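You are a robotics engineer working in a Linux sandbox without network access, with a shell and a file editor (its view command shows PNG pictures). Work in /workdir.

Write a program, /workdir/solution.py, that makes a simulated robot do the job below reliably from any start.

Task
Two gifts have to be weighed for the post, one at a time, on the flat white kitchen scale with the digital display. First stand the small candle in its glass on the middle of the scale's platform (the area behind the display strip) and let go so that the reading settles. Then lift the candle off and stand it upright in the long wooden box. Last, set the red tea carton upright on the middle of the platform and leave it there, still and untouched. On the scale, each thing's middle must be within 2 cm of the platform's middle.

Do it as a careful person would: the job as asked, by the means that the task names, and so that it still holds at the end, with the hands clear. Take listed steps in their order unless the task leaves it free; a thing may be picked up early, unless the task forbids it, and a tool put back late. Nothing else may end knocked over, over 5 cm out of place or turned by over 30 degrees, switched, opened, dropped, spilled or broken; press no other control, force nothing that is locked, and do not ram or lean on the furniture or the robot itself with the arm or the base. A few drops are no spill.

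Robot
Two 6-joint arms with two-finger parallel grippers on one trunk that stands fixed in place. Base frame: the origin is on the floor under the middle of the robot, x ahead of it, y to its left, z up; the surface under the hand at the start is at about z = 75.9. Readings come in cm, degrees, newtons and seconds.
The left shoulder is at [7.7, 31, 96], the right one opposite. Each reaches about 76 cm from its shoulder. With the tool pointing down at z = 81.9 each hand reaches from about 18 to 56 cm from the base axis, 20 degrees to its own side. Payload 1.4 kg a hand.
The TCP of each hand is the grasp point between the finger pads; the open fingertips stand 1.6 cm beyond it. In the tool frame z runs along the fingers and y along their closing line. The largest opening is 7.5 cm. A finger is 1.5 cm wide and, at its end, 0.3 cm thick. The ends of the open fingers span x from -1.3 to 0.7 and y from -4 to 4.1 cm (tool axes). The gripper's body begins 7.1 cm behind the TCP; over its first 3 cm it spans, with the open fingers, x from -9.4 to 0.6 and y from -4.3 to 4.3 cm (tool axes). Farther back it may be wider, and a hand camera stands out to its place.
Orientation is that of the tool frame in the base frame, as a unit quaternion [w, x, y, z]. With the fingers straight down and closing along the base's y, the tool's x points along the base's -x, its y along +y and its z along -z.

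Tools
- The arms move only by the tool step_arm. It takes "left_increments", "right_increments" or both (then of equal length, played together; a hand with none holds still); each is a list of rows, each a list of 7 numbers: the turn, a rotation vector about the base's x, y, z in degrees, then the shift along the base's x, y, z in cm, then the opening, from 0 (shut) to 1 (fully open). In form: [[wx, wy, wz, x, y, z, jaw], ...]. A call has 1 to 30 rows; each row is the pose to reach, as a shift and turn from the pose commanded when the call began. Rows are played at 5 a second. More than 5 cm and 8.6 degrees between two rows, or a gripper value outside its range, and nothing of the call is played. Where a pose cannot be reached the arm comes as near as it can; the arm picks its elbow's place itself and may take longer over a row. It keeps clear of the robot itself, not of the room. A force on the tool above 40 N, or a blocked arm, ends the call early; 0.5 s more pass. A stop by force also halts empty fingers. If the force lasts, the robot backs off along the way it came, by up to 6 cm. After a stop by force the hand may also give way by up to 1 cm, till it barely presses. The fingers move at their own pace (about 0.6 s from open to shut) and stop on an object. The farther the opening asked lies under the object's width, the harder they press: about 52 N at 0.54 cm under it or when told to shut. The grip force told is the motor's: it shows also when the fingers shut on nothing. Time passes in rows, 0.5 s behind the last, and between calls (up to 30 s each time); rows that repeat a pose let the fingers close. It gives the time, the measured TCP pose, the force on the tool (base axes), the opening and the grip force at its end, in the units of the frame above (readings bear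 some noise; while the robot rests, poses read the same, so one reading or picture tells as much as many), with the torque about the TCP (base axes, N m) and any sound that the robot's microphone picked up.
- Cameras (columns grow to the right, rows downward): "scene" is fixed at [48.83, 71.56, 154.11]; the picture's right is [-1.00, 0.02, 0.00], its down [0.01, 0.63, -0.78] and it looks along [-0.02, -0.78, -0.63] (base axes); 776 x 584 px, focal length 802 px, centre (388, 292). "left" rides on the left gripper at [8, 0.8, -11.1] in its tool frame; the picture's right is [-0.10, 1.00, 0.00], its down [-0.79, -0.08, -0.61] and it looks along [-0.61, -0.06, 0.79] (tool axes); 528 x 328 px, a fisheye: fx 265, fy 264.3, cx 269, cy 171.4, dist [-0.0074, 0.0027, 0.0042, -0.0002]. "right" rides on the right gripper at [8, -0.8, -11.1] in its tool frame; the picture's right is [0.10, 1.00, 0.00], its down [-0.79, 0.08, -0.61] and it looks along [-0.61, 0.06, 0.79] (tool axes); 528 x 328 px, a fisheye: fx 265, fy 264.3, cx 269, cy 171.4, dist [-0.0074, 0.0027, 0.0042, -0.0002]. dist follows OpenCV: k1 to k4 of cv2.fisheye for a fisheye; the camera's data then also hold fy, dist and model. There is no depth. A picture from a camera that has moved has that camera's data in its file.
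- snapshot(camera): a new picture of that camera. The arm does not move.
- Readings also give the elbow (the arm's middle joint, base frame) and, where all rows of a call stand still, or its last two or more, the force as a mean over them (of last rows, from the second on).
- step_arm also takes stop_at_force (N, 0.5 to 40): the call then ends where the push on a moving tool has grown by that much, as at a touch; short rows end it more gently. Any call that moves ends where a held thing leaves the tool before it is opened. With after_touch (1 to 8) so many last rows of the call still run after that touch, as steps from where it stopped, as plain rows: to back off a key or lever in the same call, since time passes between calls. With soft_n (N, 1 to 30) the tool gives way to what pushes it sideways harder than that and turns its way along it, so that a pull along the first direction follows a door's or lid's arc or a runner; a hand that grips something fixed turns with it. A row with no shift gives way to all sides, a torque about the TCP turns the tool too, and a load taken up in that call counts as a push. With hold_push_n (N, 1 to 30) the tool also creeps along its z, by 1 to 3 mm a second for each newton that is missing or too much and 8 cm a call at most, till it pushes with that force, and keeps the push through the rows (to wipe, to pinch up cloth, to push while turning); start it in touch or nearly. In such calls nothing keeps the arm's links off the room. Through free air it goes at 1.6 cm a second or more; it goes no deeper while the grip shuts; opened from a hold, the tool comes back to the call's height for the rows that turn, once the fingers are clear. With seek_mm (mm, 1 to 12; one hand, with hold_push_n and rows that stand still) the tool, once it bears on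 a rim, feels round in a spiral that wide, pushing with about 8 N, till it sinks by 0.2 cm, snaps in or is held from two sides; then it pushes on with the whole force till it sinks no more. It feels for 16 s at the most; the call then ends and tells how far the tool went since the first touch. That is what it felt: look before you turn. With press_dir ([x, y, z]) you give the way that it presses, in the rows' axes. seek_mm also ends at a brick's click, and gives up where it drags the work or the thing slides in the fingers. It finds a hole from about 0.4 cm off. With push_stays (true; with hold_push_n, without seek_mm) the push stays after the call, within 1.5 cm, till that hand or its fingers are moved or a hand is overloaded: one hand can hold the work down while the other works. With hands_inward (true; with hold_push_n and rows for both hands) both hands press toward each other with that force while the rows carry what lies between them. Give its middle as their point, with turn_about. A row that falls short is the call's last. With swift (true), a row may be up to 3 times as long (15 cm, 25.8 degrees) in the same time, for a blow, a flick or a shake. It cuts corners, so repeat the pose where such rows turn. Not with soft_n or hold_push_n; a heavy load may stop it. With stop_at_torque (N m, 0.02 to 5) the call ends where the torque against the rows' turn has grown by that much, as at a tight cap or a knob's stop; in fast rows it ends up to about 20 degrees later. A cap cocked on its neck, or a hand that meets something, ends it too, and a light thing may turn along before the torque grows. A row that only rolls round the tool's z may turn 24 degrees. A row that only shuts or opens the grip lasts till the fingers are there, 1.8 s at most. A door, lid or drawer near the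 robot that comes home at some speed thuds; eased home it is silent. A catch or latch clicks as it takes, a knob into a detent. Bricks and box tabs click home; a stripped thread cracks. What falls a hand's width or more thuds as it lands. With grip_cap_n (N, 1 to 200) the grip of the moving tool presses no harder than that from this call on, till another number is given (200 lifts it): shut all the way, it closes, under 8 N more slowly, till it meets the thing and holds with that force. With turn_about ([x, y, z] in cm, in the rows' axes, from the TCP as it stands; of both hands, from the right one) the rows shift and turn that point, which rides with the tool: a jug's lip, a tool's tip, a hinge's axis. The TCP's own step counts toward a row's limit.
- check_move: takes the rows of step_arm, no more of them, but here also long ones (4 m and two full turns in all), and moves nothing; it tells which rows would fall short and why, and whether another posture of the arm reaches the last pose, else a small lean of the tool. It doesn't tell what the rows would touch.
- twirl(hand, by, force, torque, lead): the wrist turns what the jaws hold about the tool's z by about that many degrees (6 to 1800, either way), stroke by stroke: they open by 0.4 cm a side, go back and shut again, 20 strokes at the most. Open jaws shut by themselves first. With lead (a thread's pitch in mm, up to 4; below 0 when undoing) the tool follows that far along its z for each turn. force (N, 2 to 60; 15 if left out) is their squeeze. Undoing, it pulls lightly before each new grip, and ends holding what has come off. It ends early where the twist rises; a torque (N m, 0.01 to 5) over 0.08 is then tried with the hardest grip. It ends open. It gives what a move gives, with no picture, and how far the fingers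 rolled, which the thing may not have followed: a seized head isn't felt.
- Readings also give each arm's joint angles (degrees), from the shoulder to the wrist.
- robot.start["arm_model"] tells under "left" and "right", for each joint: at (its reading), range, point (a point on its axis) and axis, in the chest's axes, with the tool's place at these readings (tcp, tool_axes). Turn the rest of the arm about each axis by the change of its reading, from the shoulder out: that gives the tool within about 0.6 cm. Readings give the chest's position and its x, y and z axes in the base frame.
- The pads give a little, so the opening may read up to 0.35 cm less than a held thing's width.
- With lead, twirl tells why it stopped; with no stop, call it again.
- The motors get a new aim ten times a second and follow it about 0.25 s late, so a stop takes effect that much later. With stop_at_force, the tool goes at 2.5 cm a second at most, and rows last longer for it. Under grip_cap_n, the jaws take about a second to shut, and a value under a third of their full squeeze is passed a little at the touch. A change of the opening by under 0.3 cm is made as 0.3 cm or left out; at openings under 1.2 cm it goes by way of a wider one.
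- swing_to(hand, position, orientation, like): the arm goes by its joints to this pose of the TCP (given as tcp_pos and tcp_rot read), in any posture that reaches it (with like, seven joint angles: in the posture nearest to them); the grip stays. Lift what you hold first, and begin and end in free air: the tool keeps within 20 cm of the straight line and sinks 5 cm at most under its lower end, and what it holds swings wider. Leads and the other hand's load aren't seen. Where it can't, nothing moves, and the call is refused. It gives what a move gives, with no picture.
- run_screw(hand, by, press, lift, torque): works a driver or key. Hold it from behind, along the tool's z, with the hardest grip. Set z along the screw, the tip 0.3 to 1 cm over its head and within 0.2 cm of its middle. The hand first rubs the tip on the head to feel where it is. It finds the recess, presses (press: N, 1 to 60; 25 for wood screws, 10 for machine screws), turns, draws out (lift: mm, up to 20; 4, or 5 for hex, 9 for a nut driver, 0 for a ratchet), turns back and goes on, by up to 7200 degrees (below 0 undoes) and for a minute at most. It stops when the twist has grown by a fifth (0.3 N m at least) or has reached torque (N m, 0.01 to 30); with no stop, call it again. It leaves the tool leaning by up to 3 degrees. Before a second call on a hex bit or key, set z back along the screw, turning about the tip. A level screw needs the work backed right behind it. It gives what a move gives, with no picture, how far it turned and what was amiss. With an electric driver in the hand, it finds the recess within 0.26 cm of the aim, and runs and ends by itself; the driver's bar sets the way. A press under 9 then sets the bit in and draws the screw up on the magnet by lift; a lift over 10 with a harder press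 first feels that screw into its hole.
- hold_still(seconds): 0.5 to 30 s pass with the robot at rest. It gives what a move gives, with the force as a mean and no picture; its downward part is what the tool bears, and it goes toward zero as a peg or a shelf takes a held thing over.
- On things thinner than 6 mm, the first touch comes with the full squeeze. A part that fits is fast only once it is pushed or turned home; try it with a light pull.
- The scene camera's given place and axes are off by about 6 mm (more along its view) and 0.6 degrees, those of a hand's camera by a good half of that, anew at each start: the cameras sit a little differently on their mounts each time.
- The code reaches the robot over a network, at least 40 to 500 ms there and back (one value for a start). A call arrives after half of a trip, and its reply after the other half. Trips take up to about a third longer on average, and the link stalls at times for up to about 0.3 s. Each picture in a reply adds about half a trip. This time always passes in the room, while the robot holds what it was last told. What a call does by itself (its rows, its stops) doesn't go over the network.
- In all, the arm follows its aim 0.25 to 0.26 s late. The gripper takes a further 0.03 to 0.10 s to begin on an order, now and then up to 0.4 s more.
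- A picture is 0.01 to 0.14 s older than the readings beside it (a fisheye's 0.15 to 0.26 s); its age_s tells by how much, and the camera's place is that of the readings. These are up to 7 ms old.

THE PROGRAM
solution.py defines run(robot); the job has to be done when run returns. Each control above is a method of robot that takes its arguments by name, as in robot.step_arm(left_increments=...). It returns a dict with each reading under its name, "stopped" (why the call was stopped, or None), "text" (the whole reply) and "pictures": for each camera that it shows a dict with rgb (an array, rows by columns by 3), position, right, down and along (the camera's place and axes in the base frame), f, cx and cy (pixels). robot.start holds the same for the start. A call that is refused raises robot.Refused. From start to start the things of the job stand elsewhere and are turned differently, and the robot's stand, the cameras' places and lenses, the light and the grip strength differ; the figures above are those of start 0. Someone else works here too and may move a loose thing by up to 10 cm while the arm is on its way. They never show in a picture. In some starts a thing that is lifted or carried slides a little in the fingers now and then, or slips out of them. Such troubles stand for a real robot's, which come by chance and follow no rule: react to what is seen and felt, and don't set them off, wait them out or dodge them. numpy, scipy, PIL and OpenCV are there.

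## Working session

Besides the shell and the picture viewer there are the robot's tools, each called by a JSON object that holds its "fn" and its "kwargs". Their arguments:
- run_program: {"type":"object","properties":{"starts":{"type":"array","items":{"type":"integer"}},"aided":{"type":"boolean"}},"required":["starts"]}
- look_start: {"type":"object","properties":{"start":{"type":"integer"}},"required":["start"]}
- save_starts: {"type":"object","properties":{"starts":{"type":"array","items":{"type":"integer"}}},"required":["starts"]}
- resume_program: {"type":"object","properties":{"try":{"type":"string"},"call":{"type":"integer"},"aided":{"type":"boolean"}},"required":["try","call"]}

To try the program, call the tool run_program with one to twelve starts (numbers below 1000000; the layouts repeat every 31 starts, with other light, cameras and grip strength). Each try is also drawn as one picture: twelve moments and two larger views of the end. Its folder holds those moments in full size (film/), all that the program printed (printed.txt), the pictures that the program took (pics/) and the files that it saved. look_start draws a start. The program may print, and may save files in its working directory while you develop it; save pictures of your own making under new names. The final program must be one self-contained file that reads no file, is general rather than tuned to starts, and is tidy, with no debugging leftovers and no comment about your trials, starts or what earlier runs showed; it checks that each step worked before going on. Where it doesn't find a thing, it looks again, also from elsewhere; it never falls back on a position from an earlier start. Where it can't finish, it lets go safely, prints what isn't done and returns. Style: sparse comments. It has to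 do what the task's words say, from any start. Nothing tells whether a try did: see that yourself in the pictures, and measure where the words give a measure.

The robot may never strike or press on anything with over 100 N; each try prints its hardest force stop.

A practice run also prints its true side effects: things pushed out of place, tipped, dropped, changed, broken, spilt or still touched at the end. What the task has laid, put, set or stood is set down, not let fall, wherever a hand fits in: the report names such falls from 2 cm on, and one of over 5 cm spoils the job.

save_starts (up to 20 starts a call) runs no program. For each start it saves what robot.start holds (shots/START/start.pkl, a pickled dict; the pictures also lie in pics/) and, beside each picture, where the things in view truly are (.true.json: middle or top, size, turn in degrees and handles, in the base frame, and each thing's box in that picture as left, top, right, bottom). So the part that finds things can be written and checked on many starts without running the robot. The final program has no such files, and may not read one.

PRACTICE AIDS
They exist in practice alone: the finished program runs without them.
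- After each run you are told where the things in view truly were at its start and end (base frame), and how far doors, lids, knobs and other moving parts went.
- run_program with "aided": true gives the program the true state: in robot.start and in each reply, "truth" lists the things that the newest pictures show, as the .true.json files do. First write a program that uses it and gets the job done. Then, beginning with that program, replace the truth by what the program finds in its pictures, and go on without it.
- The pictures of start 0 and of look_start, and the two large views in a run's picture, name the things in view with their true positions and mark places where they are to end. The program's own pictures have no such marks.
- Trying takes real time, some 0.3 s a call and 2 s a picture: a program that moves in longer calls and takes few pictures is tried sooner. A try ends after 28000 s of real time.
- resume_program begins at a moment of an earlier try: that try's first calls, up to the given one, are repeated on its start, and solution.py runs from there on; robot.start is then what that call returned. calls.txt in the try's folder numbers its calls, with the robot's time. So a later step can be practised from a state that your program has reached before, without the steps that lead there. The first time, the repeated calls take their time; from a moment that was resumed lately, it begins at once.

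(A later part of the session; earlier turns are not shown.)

```bash
cd /workdir && ls -la . src dev runs && cat src/a_geometry.py src/b_shapes.py
```

```text
.:
total 52
drwxr-xr-x  8 agent agent  4096 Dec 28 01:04 .
drwxr-xr-x 22 root  root   4096 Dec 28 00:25 ..
drwxr-xr-x  2 agent agent  4096 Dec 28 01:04 dev
-rw-r--r--  1 agent agent   648 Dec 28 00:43 mont.py
drwxr-xr-x  2 agent agent  4096 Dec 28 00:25 pics
drwxr-xr-x  8 agent agent  4096 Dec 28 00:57 runs
drwxr-xr-x 42 agent agent  4096 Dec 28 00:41 shots
-rw-r--r--  1 agent agent 15061 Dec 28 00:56 solution.py
drwxr-xr-x  2 agent agent  4096 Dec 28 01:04 src
drwxr-xr-x  3 agent agent  4096 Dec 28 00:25 start0

dev:
total 56
drwxr-xr-x 2 agent agent 4096 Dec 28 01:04 .
drwxr-xr-x 8 agent agent 4096 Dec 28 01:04 ..
-rw-r--r-- 1 agent agent 1417 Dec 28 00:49 base.py
-rw-r--r-- 1 agent agent 1307 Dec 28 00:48 cam.py
-rw-r--r-- 1 agent agent  280 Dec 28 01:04 dims.py
-rw-r--r-- 1 agent agent 1080 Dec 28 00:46 e1.py
-rw-r--r-- 1 agent agent 1204 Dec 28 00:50 e2.py
-rw-r--r-- 1 agent agent 2660 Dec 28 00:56 e3.py
-rw-r--r-- 1 agent agent 5986 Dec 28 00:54 fit0.py
-rw-r--r-- 1 agent agent 2471 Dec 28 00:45 kin.py
-rw-r--r-- 1 agent agent 2528 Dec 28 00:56 lib.py
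-rwxr-xr-x 1 agent agent   61 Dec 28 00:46 mk.sh
-rw-r--r-- 1 agent agent 1452 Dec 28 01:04 new.py

runs:
total 32
drwxr-xr-x 8 agent agent 4096 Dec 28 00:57 .
drwxr-xr-x 8 agent agent 4096 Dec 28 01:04 ..
drwxr-xr-x 4 agent agent 4096 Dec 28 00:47 003_start0
drwxr-xr-x 4 agent agent 4096 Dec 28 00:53 004_start0
drwxr-xr-x 4 agent agent 4096 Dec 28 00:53 004_start1
drwxr-xr-x 4 agent agent 4096 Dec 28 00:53 004_start4
drwxr-xr-x 4 agent agent 4096 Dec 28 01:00 005_start0
drwxr-xr-x 4 agent agent 4096 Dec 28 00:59 005_start1

src:
total 36
drwxr-xr-x 2 agent agent 4096 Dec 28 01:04 .
drwxr-xr-x 8 agent agent 4096 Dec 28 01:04 ..
-rw-r--r-- 1 agent agent 3609 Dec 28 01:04 a_geometry.py
-rw-r--r-- 1 agent agent 6931 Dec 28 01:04 b_shapes.py
-rw-r--r-- 1 agent agent 4720 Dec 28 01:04 c_camera.py
-rw-r--r-- 1 agent agent 4771 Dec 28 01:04 d_kin.py
"""Weigh the candle, stand it in the wooden box, then leave the tea carton on the scale.

Lengths are in cm and angles in degrees, in the robot's base frame. Things are found by fitting
their outlines to the pictures; the same fits calibrate the cameras and the arms' joints.
"""
import copy
import itertools
from dataclasses import dataclass

import cv2
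import numpy as np
from scipy.spatial.transform import Rotation

TABLE = 76.0
UP = np.array([0.0, 0.0, 1.0])
SIDES = {"left": 1, "right": -1}
FULL_OPENING = 7.5


class Trouble(Exception):
    """A step cannot be done."""


# ---------------------------------------------------------------- geometry

def length(v):
    return np.sqrt(np.sum(np.square(v), axis=-1))


def unit(v):
    v = np.asarray(v, float)
    return v / (length(v)[..., None] + 1e-12)


def turn(rotvec):
    return cv2.Rodrigues(np.radians(np.asarray(rotvec, float)))[0]


def turn_between(start, end):
    return Rotation.from_matrix(end @ start.T).as_rotvec(degrees=True)


def about_z(angle):
    c, s = np.cos(np.radians(angle)), np.sin(np.radians(angle))
    return np.array([[c, -s, 0], [s, c, 0], [0, 0, 1]])


def bearing(v):
    return float(np.degrees(np.arctan2(v[1], v[0])))


def wrap(angle, period=360):
    return (angle + period / 2) % period - period / 2


def square_grid(reach, step):
    ticks = np.arange(-(reach // step), reach // step + 1) * step
    return np.array(list(itertools.product(ticks, ticks)))


@dataclass
class Pose:
    pos: np.ndarray
    rot: np.ndarray

    def __matmul__(self, other):
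        return Pose(self.pos + self.rot @ other.pos, self.rot @ other.rot)

    def inverse(self):
        return Pose(-self.pos @ self.rot, self.rot.T)

    def place(self, points):
        return np.asarray(points, float) @ self.rot.T + self.pos

    def local(self, points):
        return (np.asarray(points, float) - self.pos) @ self.rot

    def shifted(self, by):
        return Pose(self.pos + by, self.rot)

    def toward(self, other, share):
        return Pose(self.pos + share * (other.pos - self.pos),
                    turn(share * turn_between(self.rot, other.rot)) @ self.rot)


def upright(x, y, z, yaw=0.0):
    return Pose(np.array([x, y, z], float), about_z(yaw))


def tool_pose(pos, yaw, pitch):
    """Fingers raised by pitch from straight down, toward the bearing yaw; closing line level."""
    return Pose(np.array(pos, float), about_z(yaw) @ turn([0, 180 - pitch, 0]))


@dataclass(frozen=True)
class Block:
    """An upright solid with rounded corners, in its thing's frame."""
    half_x: float
    half_y: float
    corner: float
    low: float
    high: float
    x: float = 0.0
    y: float = 0.0

    def distance(self, p):
        dx = np.abs(p[..., 0] - self.x) - self.half_x + self.corner
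        dy = np.abs(p[..., 1] - self.y) - self.half_y + self.corner
        side = np.hypot(np.maximum(dx, 0), np.maximum(dy, 0)) + np.minimum(np.maximum(dx, dy), 0) - self.corner
        over = np.maximum(p[..., 2] - self.high, self.low - p[..., 2])
        return np.hypot(np.maximum(side, 0), np.maximum(over, 0)) + np.minimum(np.maximum(side, over), 0)

    def corners(self):
        angles = np.radians(np.arange(15, 360, 30))
        c, s = np.cos(angles), np.sin(angles)
        ring = np.c_[self.x + np.sign(c) * (self.half_x - self.corner) + c * self.corner,
                     self.y + np.sign(s) * (self.half_y - self.corner) + s * self.corner]
        return np.array([[*xy, z] for z in (self.low, self.high) for xy in ring])


def drum(radius, low, high):
    return Block(radius, radius, radius, low, high)


# ---------------------------------------------------------------- what the things look like
# An outline has one row per edge point: place, direction, a point on its inner side, and the
# Lab colour direction in which the inner side differs from the outer (zeros: any).

ANY = (0, 0, 0)
WHITER = (1.0, 0, -0.7)
DARKER = (-1.0, 0, 0)
LIGHTER = (1.0, 0, 0)
GREENER = (-0.5, -1.0, 0.7)
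REDDER = (0, 1.0, 0)
YELLOWER = (0, 0.2, 1.0)
WAXIER = (0, 0.8, 1.5)
BLUER = (0.2, -0.8, -1.2)


def edge_rows(points, directions, inside, tint):
    rows = np.empty((len(points), 12))
    rows[:, :3], rows[:, 3:6], rows[:, 6:9], rows[:, 9:] = points, unit(directions), inside, tint
    return rows


def line(a, b, inside, tint, step=0.8):
    a, b = np.array(a, float), np.array(b, float)
    count = max(2, round(length(b - a) / step))
    return edge_rows(a + np.outer((np.arange(count) + 0.5) / count, b - a), b - a, inside, tint)


def arc(centre, rx, ry, start, end, count, inside, tint):
    a = np.radians(start + (end - start) * (np.arange(count) + 0.5) / count)
    return edge_rows(np.c_[rx * np.cos(a), ry * np.sin(a), 0 * a] + centre,
                     np.c_[-rx * np.sin(a), ry * np.cos(a), 0 * a], inside, tint)


def panel(centre, half_x, half_y, corner, tint, step=0.8):
    parts = []
    for k in range(4):
        rot = about_z(90 * k)
        out, wide = (half_x, half_y) if k % 2 == 0 else (half_y, half_x)
        parts.append(line(centre + rot @ [out, corner - wide, 0], centre + rot @ [out, wide - corner, 0],
                          centre, tint, step))
        if corner:
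            parts.append(arc(centre + rot @ [out - corner, wide - corner, 0], corner, corner,
                             90 * k, 90 * k + 90, 4, centre, tint))
    return np.vstack(parts)


def prism(eye, rings, tint, near_top=ANY, far_top=ANY, foot=(None, None), step=0.8):
    """Edges in view of a stack of rectangles, each (half length, half width, height)."""
    v = np.array([[[x, y, z], [-x, y, z], [-x, -y, z], [x, -y, z]] for x, y, z in rings])
    normals = np.cross(np.roll(v, -1, 1)[:-1] - v[:-1], v[1:] - v[:-1])
    facing = np.sum(normals * (eye - v[:-1]), -1) > 0
    middle = v.mean((0, 1))
    parts = []
    for i in range(4):
        j = (i + 1) % 4
        if facing[0, i]:
            parts.append(line(v[0, i], v[0, j], v[1].mean(0), foot[i % 2] or tint, step))
        if facing[-1, i]:
            parts.append(line(v[-1, i], v[-1, j], (v[-2, i] + v[-2, j]) / 2, near_top, step))
        elif eye[2] > v[-1, 0, 2]:
            parts.append(line(v[-1, i], v[-1, j], middle, far_top, step))
        for k in range(len(v) - 1):
            if facing[k, i] != facing[k, i - 1]:
                parts.append(line(v[k, i], v[k + 1, i], middle, tint, step))
            if k and facing[k, i] != facing[k - 1, i]:
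                parts.append(line(v[k, i], v[k, j], middle, tint, step))
    return np.vstack(parts) if parts else np.empty((0, 12))


def cone(eye, low, high, tint, crease=None, count=10):
    """Silhouette of a round solid between two rings, each (radius, height)."""
    (r0, z0), (r1, z1) = low, high
    radius_at_eye = r0 + (r1 - r0) * (eye[2] - z0) / (z1 - z0)
    half = np.degrees(np.arccos(np.clip(radius_at_eye / (length(eye[:2]) + 1e-6), -0.97, 0.97)))
    near = bearing(eye)
    middle = UP * (z0 + z1) / 2
    parts = [arc(UP * z0, r0, r0, near - half, near + half, count, middle, tint)]
    if eye[2] > z1:
        parts.append(arc(UP * z1, r1, r1, near + half, near + 360 - half, count, middle, tint))
    if eye[2] <= z1 or crease:
        inside, side_tint = (middle, tint) if eye[2] <= z1 else (UP * z1, crease)
        parts.append(arc(UP * z1, r1, r1, near - half, near + half, count, inside, side_tint))
    for angle in (near - half, near + half):
        out = about_z(angle)[:, 0]
        parts.append(line(out * r0 + UP * z0, out * r1 + UP * z1, middle, tint, 5 / count))
    return np.vstack(parts)


SCALE_HEIGHT = 1.8
PLATFORM_MIDDLE = (0, 1.8, SCALE_HEIGHT)
BOX_FLOOR, BOX_HEIGHT, BOX_INSIDE = 0.7, 9.0, (12.3, 6.3)
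TRAY_HEIGHT, TRAY_AXES = 0.8, (21.3, 14.2)
CANDLE_RADIUS, CANDLE_HEIGHT = 3.5, 6.6
CARTON_WIDTH, CARTON_HEIGHT = 6.6, 7.8
SCALE_FACE = np.vstack([panel(UP * D['sz'], D['sx'], D['sy'], D['sr'], WHITER),
                        panel(np.array([0, D['dy'], 1.8]), D['dw'], D['dh'], 0, GREENER, 0.6),
                        arc([5.5, -8.6, 2.0], 0.95, 0.95, 0, 360, 12, [5.5, -8.6, 2.0], DARKER)])
TRAY_EDGE = arc(UP * D['oz'], D['ox'], D['oy'], 0, 360, 64, UP * 0.7, BLUER)


def box_outline(eye):
    return prism(eye, [(D['bx'], D['by'], 0), (D['bx'], D['by'], D['bz'])], YELLOWER, far_top=YELLOWER, step=1.0)


def carton_outline(eye):
    return prism(eye, [(D['t0x'], D['t0y'], 0), (D['t1x'], D['t1y'], D['t1z']), (D['t2x'], D['t2y'], D['t2z'])], REDDER, near_top=REDDER,
                 foot=(REDDER, ANY), step=0.6)


def candle_outline(eye):
    return cone(eye, (D['w0r'], D['w0']), (D['w1r'], D['w1']), WAXIER, crease=LIGHTER, count=12)


def shaker_outline(eye):
    return cone(eye, (D['cr'], D['c0']), (D['cr'], D['c1']), DARKER, count=8)


def lamp_outline(eye):
    return np.vstack([cone(eye, (D['lr'], D['l0']), (0.6, D['l1']), WAXIER),
                      cone(eye, (D['h0r'], D['h0']), (D['h1r'], D['h1']), WHITER, count=6)])


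def napkins_outline(eye):
    parts = [prism(eye, [(D['nx'], D['ny'], 0.6), (D['nx'], D['ny'], D['nz'])], ANY)]
    if abs(eye[1]) > 4:
        y = np.sign(eye[1]) * 2.3
        plate = [(-4.9, y, 0.2), (-3.4, y, 8.6), (-2, y, 10), (2, y, 10), (3.4, y, 8.6), (4.9, y, 0.2)]
        parts += [line(a, b, (0, y, 5), ANY) for a, b in zip(plate, plate[1:])]
    return np.vstack(parts)


@dataclass(frozen=True)
class Kind:
    outline: object
    blocks: tuple
    period: int
    colour: str
    colour_at: tuple
    least_fit: float


BOX_WALLS = tuple(Block(13, 0.35, 0, 0, BOX_HEIGHT, y=y) for y in (-6.65, 6.65)) + \
    tuple(Block(0.35, 7, 0, 0, BOX_HEIGHT, x=x) for x in (-12.65, 12.65))
SHAKER = Kind(shaker_outline, (drum(2.4, 0, 8.5),), 0, "black", (0, 0, 7.9), 0.5)
KINDS = {
    "scale": Kind(lambda eye: SCALE_FACE, (Block(8.5, 11, 2, 0, SCALE_HEIGHT),), 360, "white", (0, -3, 1.8), 0.4),
    "box": Kind(box_outline, BOX_WALLS + (Block(13, 7, 0, 0, BOX_FLOOR),), 180, "wood", (0, 0, 5), 0.4),
    "carton": Kind(carton_outline, (Block(7, 3.3, 0, 0, CARTON_HEIGHT),), 180, "red", (0, 0, 4), 0.4),
    "tray": Kind(lambda eye: TRAY_EDGE, (Block(*TRAY_AXES, 14, 0, TRAY_HEIGHT),), 180, "", (0, 0, 0), 0.3),
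    "candle": Kind(candle_outline, (drum(CANDLE_RADIUS, 0, CANDLE_HEIGHT),), 0, "wax", (0, 0, 2.5), 0.35),
    "shaker": SHAKER,
    "second shaker": SHAKER,
    "lamp": Kind(lamp_outline, (drum(4.2, 0, 2.5), drum(0.6, 0, 16), drum(5.8, 15.5, 26)), 0, "", (0, 0, 0), 0.35),
    "napkins": Kind(napkins_outline, (Block(6, 1.7, 0.7, 0, 13.9), Block(5, 2.4, 0, 0, 10)), 180, "", (0, 0, 0), 0.3),
}
```

```bash
cd /workdir && cat src/c_camera.py src/d_kin.py dev/new.py dev/dims.py mont.py
```

```text
# ---------------------------------------------------------------- pictures

def sample(image, uv):
    flat = np.asarray(uv, np.float32).reshape(-1, 2)
    padded = np.vstack([flat, np.zeros((-len(flat) % 512, 2), np.float32)]).reshape(-1, 512, 2)
    values = cv2.remap(image, padded, None, cv2.INTER_LINEAR, borderMode=cv2.BORDER_CONSTANT)
    return values.reshape(-1, *image.shape[2:])[:len(flat)].reshape(*np.shape(uv)[:-1], *image.shape[2:])


class View:
    """A picture, the camera's pose, and which of its pixels the robot leaves free."""

    def __init__(self, name, picture):
        self.name = name
        self.rgb = np.asarray(picture["rgb"], np.uint8)
        self.lab = cv2.cvtColor(self.rgb.astype(np.float32) / 255, cv2.COLOR_RGB2Lab)
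        u, _, vt = np.linalg.svd(np.c_[picture["right"], picture["down"], picture["along"]])
        self.given = self.pose = Pose(np.array(picture["position"], float), u @ vt)
        self.focal = np.array([picture["f"], picture.get("fy", picture["f"])])
        self.centre = np.array([picture["cx"], picture["cy"]]) - 0.5
        self.lens = np.r_[picture["dist"][::-1], 1] if picture.get("model") == "fisheye" else None
        self.free = np.zeros(self.rgb.shape[:2], np.uint8)
        self.free[3:-3, 3:-3] = 1
        if self.lens is not None:
            rows, cols = np.indices(self.free.shape)
            self.free[np.hypot(cols - self.centre[0], rows - self.centre[1]) > 0.98 * self.focal[0]] = 0
        self.cache = {}

    def posed(self, pose):
        other = copy.copy(self)
        other.pose = pose
        return other

    def project(self, points):
        q = self.pose.local(points)
        if self.lens is None:
            return q[..., :2] / np.maximum(q[..., 2:], 1e-2) * self.focal + self.centre
        off_axis = length(q[..., :2]) + 1e-9
        angle = np.arctan2(off_axis, q[..., 2])
        bent = angle * np.polyval(self.lens, np.minimum(angle, 1.5) ** 2)
        return q[..., :2] * (bent / off_axis)[..., None] * self.focal + self.centre

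    def slopes(self, points):
        """Pixels per cm along each base axis: points by 2 by 3."""
        uv = self.project(points)
        return np.stack([(self.project(points + 0.01 * e) - uv) / 0.01 for e in np.eye(3)], -1)

    def pixels_per_cm(self, point):
        return self.focal[0] / length(point - self.pose.pos)

    def cover(self, mask, corners, margin=0):
        """Clear the pixels of a convex solid."""
        corners = corners[self.pose.local(corners)[:, 2] > 0.5]
        if len(corners) > 2:
            hull = cv2.convexHull(np.clip(self.project(corners), -4000, 4000).round().astype(np.int32))
            cv2.fillConvexPoly(mask, hull, 0)
            if margin:
                cv2.polylines(mask, [hull], True, 0, 2 * margin)

    def edges(self, rows):
        """Pixels and outward normals of an outline."""
        uv = self.project(rows[:, :3])
        along = unit(self.project(rows[:, :3] + 0.05 * rows[:, 3:6]) - uv)
        normal = np.c_[-along[:, 1], along[:, 0]]
        normal[np.sum(normal * (uv - self.project(rows[:, 6:9])), -1) < 0] *= -1
        return uv, normal

    def contrast(self, uv, normal, tint, blur):
        """Height of the colour step across each edge point, in Lab units."""
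        blur = float(np.clip(2 ** (round(2 * np.log2(blur)) / 2), 1, 11))
        if blur not in self.cache:
            soft = cv2.GaussianBlur(self.lab, (0, 0), blur) * (blur * 2.5 / 8)
            self.cache[blur] = cv2.Sobel(soft, -1, 1, 0), cv2.Sobel(soft, -1, 0, 1)
        gx, gy = (sample(g, uv) for g in self.cache[blur])
        nx, ny = normal[..., :1].astype(np.float32), normal[..., 1:].astype(np.float32)
        across, along = gx * nx + gy * ny, gy * nx - gx * ny
        tint = tint.astype(np.float32)
        signed = -np.sum(across * tint, -1) - np.abs(np.sum(along * tint, -1))
        return np.maximum(np.where(tint.any(-1), signed, length(across) - length(along)), 0)

    def colour(self, name):
        """Mask of the pixels that may have this colour."""
        if name not in self.cache:
            light, a, b = cv2.split(cv2.GaussianBlur(self.lab, (0, 0), 1.5))
            chroma, hue = np.hypot(a, b), np.degrees(np.arctan2(b, a))
            self.cache[name] = {
                "white": (light > 45) & (chroma < 22),
                "wood": (chroma > 20) & (hue > 50) & (hue < 108),
                "red": (chroma > 25) & (hue > 10) & (hue < 52),
                "wax": (light > 30) & (chroma > 7) & (chroma < 55) & (hue > 40) & (hue < 115),
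                "black": light < 50,
            }[name].astype(np.float32)
        return self.cache[name]


def sureness(contrast):
    return contrast / (contrast + 6)


# ---------------------------------------------------------------- the arms' build

class Chain:
    """Kinematics of one arm, from the robot's own arm model."""

    def __init__(self, start, side):
        model = start["arm_model"][side]
        chest = Pose(np.array(start["chest position"], float), np.array(start["chest axes"], float).T)
        self.joints = [i for i, axis in enumerate(model["axis"]) if any(axis)]
        self.at = np.array(model["at"])[self.joints]
        self.low, self.high = np.array(model["range"])[self.joints].T
        self.axes = unit(np.array(model["axis"])[self.joints] @ chest.rot.T)
        self.points = chest.place(np.array(model["point"])[self.joints])
        u, _, vt = np.linalg.svd(np.array(model["tool_axes"]).T)
        self.tool = chest @ Pose(np.array(model["tcp"], float), u @ vt)

        tool, _, p = self.frames([0, 0, 90, 0, 90, 0])
        self.base = np.array([*p[0, :2], p[1, 2]])
        self.sign = np.sign(self.axes[0, 2])
        self.shoulder_out, self.upper_arm = p[1, 0] - p[0, 0], p[2, 2] - p[1, 2]
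        forearm = (p[3] - p[2])[::2]
        self.forearm, self.forearm_bend = length(forearm), np.radians(bearing(forearm))
        self.wrist_link = p[4, 0] - p[3, 0]
        self.wrist = tool.local(p[3] + [self.wrist_link, 0, 0])

    def frames(self, q):
        """Tool pose, joint axes and a point on each axis."""
        moved = Pose(np.zeros(3), np.eye(3))
        axes, points = [], []
        for axis, point, angle in zip(self.axes, self.points, q - self.at):
            axes.append(moved.rot @ axis)
            points.append(moved.place(point))
            rot = turn(axis * angle)
            moved = moved @ Pose(point - rot @ point, rot)
        return moved @ self.tool, np.array(axes), np.array(points)

    def forward(self, q):
        return self.frames(q)[0]

    def inverse(self, pose):
        """Joint angles with the elbow up, and the reach to spare."""
        wrist = pose.place(self.wrist) - self.base
        azimuth = np.arctan2(wrist[1], wrist[0])
        out = np.array([np.cos(azimuth), np.sin(azimuth), 0])
        across = np.array([-out[1], out[0], 0])
        x, _, z = pose.rot.T
        dip = np.arctan2(z @ out, z[2]) % (2 * np.pi)
        r = wrist @ out - self.shoulder_out - self.wrist_link * np.sin(dip)
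        h = wrist[2] - self.wrist_link * np.cos(dip)
        a, b = self.upper_arm, self.forearm
        elbow = np.arccos(np.clip((r * r + h * h - a * a - b * b) / (2 * a * b), -1, 1))
        shoulder = np.arctan2(r, h) - np.arctan2(b * np.sin(elbow), a + b * np.cos(elbow))
        elbow += self.forearm_bend
        unrolled = np.cos(dip) * out - np.sin(dip) * UP
        roll = np.arctan2(-unrolled @ pose.rot[:, 1], unrolled @ x)
        swing = np.arcsin(np.clip(z @ across, -1, 1))
        q = [self.sign * azimuth, shoulder, elbow, dip - shoulder - elbow,
             np.pi / 2 - self.sign * swing, self.sign * roll]
        return np.degrees(q), a + b - np.hypot(r, h)

    def room(self, q):
        """Degrees left to the nearest joint limit."""
        return min((q - self.low).min(), (self.high - q).min())


# A finger by slices along the tool's z: (z, x of its far edge, thickness).
FINGER = np.array([(1.6, -0.5, 0.3), (0, -2.3, 0.8), (-2, -4.5, 1.5), (-3.5, -7, 2.4), (-3.9, -9.4, 2.7), (-5.5, -9.4, 2.7)])
FINGER_BACK = 0.65


def hand_solids(opening):
    """Corners of the hand's convex parts, in the tool frame."""
    solids = [np.array([(x, sign * (opening / 2 + y), z) for z, far, thick in pair
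                        for x in (far, FINGER_BACK) for y in (0, thick)])
              for sign in (-1, 1) for pair in zip(FINGER, FINGER[1:])]
    wide = max(4.4, opening / 2 + 2.7)
    solids += [np.array(list(itertools.product((x0, x1), (-y, y), (z0, z1)))) for x0, x1, y, z0, z1 in
               ((-9.4, 0.65, wide, -6.2, -5.0), (-9.4, 0.65, 4.4, -7.5, -6), (-7.3, -1.5, 2.9, -24, -7),
                (-13.5, -7, 3.6, -20.5, -13), (-2, 8, 0.8, -12, -10.8), (7.1, 10.1, 1.6, -13.4, -10.4))]
    return solids


def hand_balls(opening):
    """The hand as balls (x, y, z, radius) in the tool frame."""
    balls = []
    for z in np.arange(1.6, -5.6, -0.7):
        far, thick = (np.interp(-z, -FINGER[:, 0], FINGER[:, k]) for k in (1, 2))
        balls += [(x, sign * (opening / 2 + y), z, 0) for sign in (-1, 1) for y in (0, thick)
                  for x in np.linspace(FINGER_BACK, far, 2 + int(-far / 2))]
    balls += itertools.product((0.6, -4.4, -9.4), np.linspace(-4.3, 4.3, 7), (-5.3, -7.3), [0])
    balls += [(-4.4, 0, z, 2.9) for z in np.arange(-10, -19, -2.0)] + [(-10, 0, -16.6, 4.5)]
    balls += [(x, 0, -11.4, 1.0) for x in np.arange(-1, 8, 1.2)] + [(8.6, 0, -11.9, 1.8)]
    return np.array(balls, float)


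import sys,pickle,json,glob,os,time; sys.path.insert(0,'/workdir')
from mont import mont
exec(open('/workdir/dev/dims.py').read())
for _f in sorted(glob.glob('/workdir/src/*.py')): exec(compile(open(_f).read(),_f,'exec'))
np.set_printoptions(precision=2,suppress=True,linewidth=170)
def start_of(s): return pickle.load(open(f'/workdir/shots/{s}/start.pkl','rb'))
def log_of(run): return pickle.load(open(f'/workdir/runs/{run}/log.pkl','rb'))
NAMES={'jar candle':'candle','tea box':'carton','peg box':'box','kitchen scale':'scale','oval tray':'tray','table pepper shaker':'shaker','table salt shaker':'second shaker','battery table lamp':'lamp','napkin holder':'napkins'}
def true_things(truth,complete=True):
    W={}
    for t in truth:
        if t['name'] in NAMES and 'centre' in t: W[NAMES[t['name']]]=np.array([*t['centre'][:2],t['yaw']])
    for t in truth:
        if t['name']=='peg box' and 'top' in t: W.setdefault('box',np.array([*t['top'][:2],t['yaw']]))
    if complete:
        c=W['candle']; R=about_z(c[2]+135)[:2,:2]
        for n,p in {'tray':(79.2,10.6,-85),'shaker':(78.3,-3.7,-135),'second shaker':(83.1,-.3,-135),'lamp':(86.3,9.2,-135),'napkins':(73.5,19.1,-95)}.items():
            W.setdefault(n,np.r_[c[:2]+R@(np.array(p[:2])-[73.3,7.6]),p[2]+c[2]+135])
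    return W
def shot_truth(s): return true_things([t for c in ('scene','left','right') for t in json.load(open(f'/workdir/shots/{s}/pics/000_{c}.true.json'))['things']])
D=dict(sz=1.7,sx=8.5,sy=11,sr=2.0,dy=-8.7,dw=3,dh=1.15,oz=.7,ox=21.3,oy=14.2,bx=13,by=7,bz=9,t0x=6.9,t0y=3.2,t1x=6.8,t1y=3.2,t1z=5,t2x=6.2,t2y=2.5,t2z=7.8,
 w0r=3.1,w1r=3.1,w0=.4,w1=4.2,cr=2.1,c0=7.0,c1=8.5,lr=4.2,l0=.3,l1=3.5,h0r=5.7,h0=15.6,h1r=4.2,h1=26,nx=5.8,ny=1.6,nz=13.4)
import sys,cv2,numpy as np
def mont(files,out,cols,scale=1.0,labels=None):
    ims=[]
    for i,f in enumerate(files):
        im=cv2.imread(f) if isinstance(f,str) else f
        im=cv2.resize(im,None,fx=scale,fy=scale,interpolation=cv2.INTER_AREA if scale<1 else cv2.INTER_CUBIC)
        if labels: cv2.putText(im,str(labels[i]),(4,18),0,0.6,(0,255,255),2)
        ims.append(im)
    h=max(i.shape[0] for i in ims); w=max(i.shape[1] for i in ims)
    rows=(len(ims)+cols-1)//cols
    M=np.zeros((rows*h,cols*w,3),np.uint8)
    for i,im in enumerate(ims): M[i//cols*h:i//cols*h+im.shape[0],i%cols*w:i%cols*w+im.shape[1]]=im
    cv2.imwrite(out,M)
```

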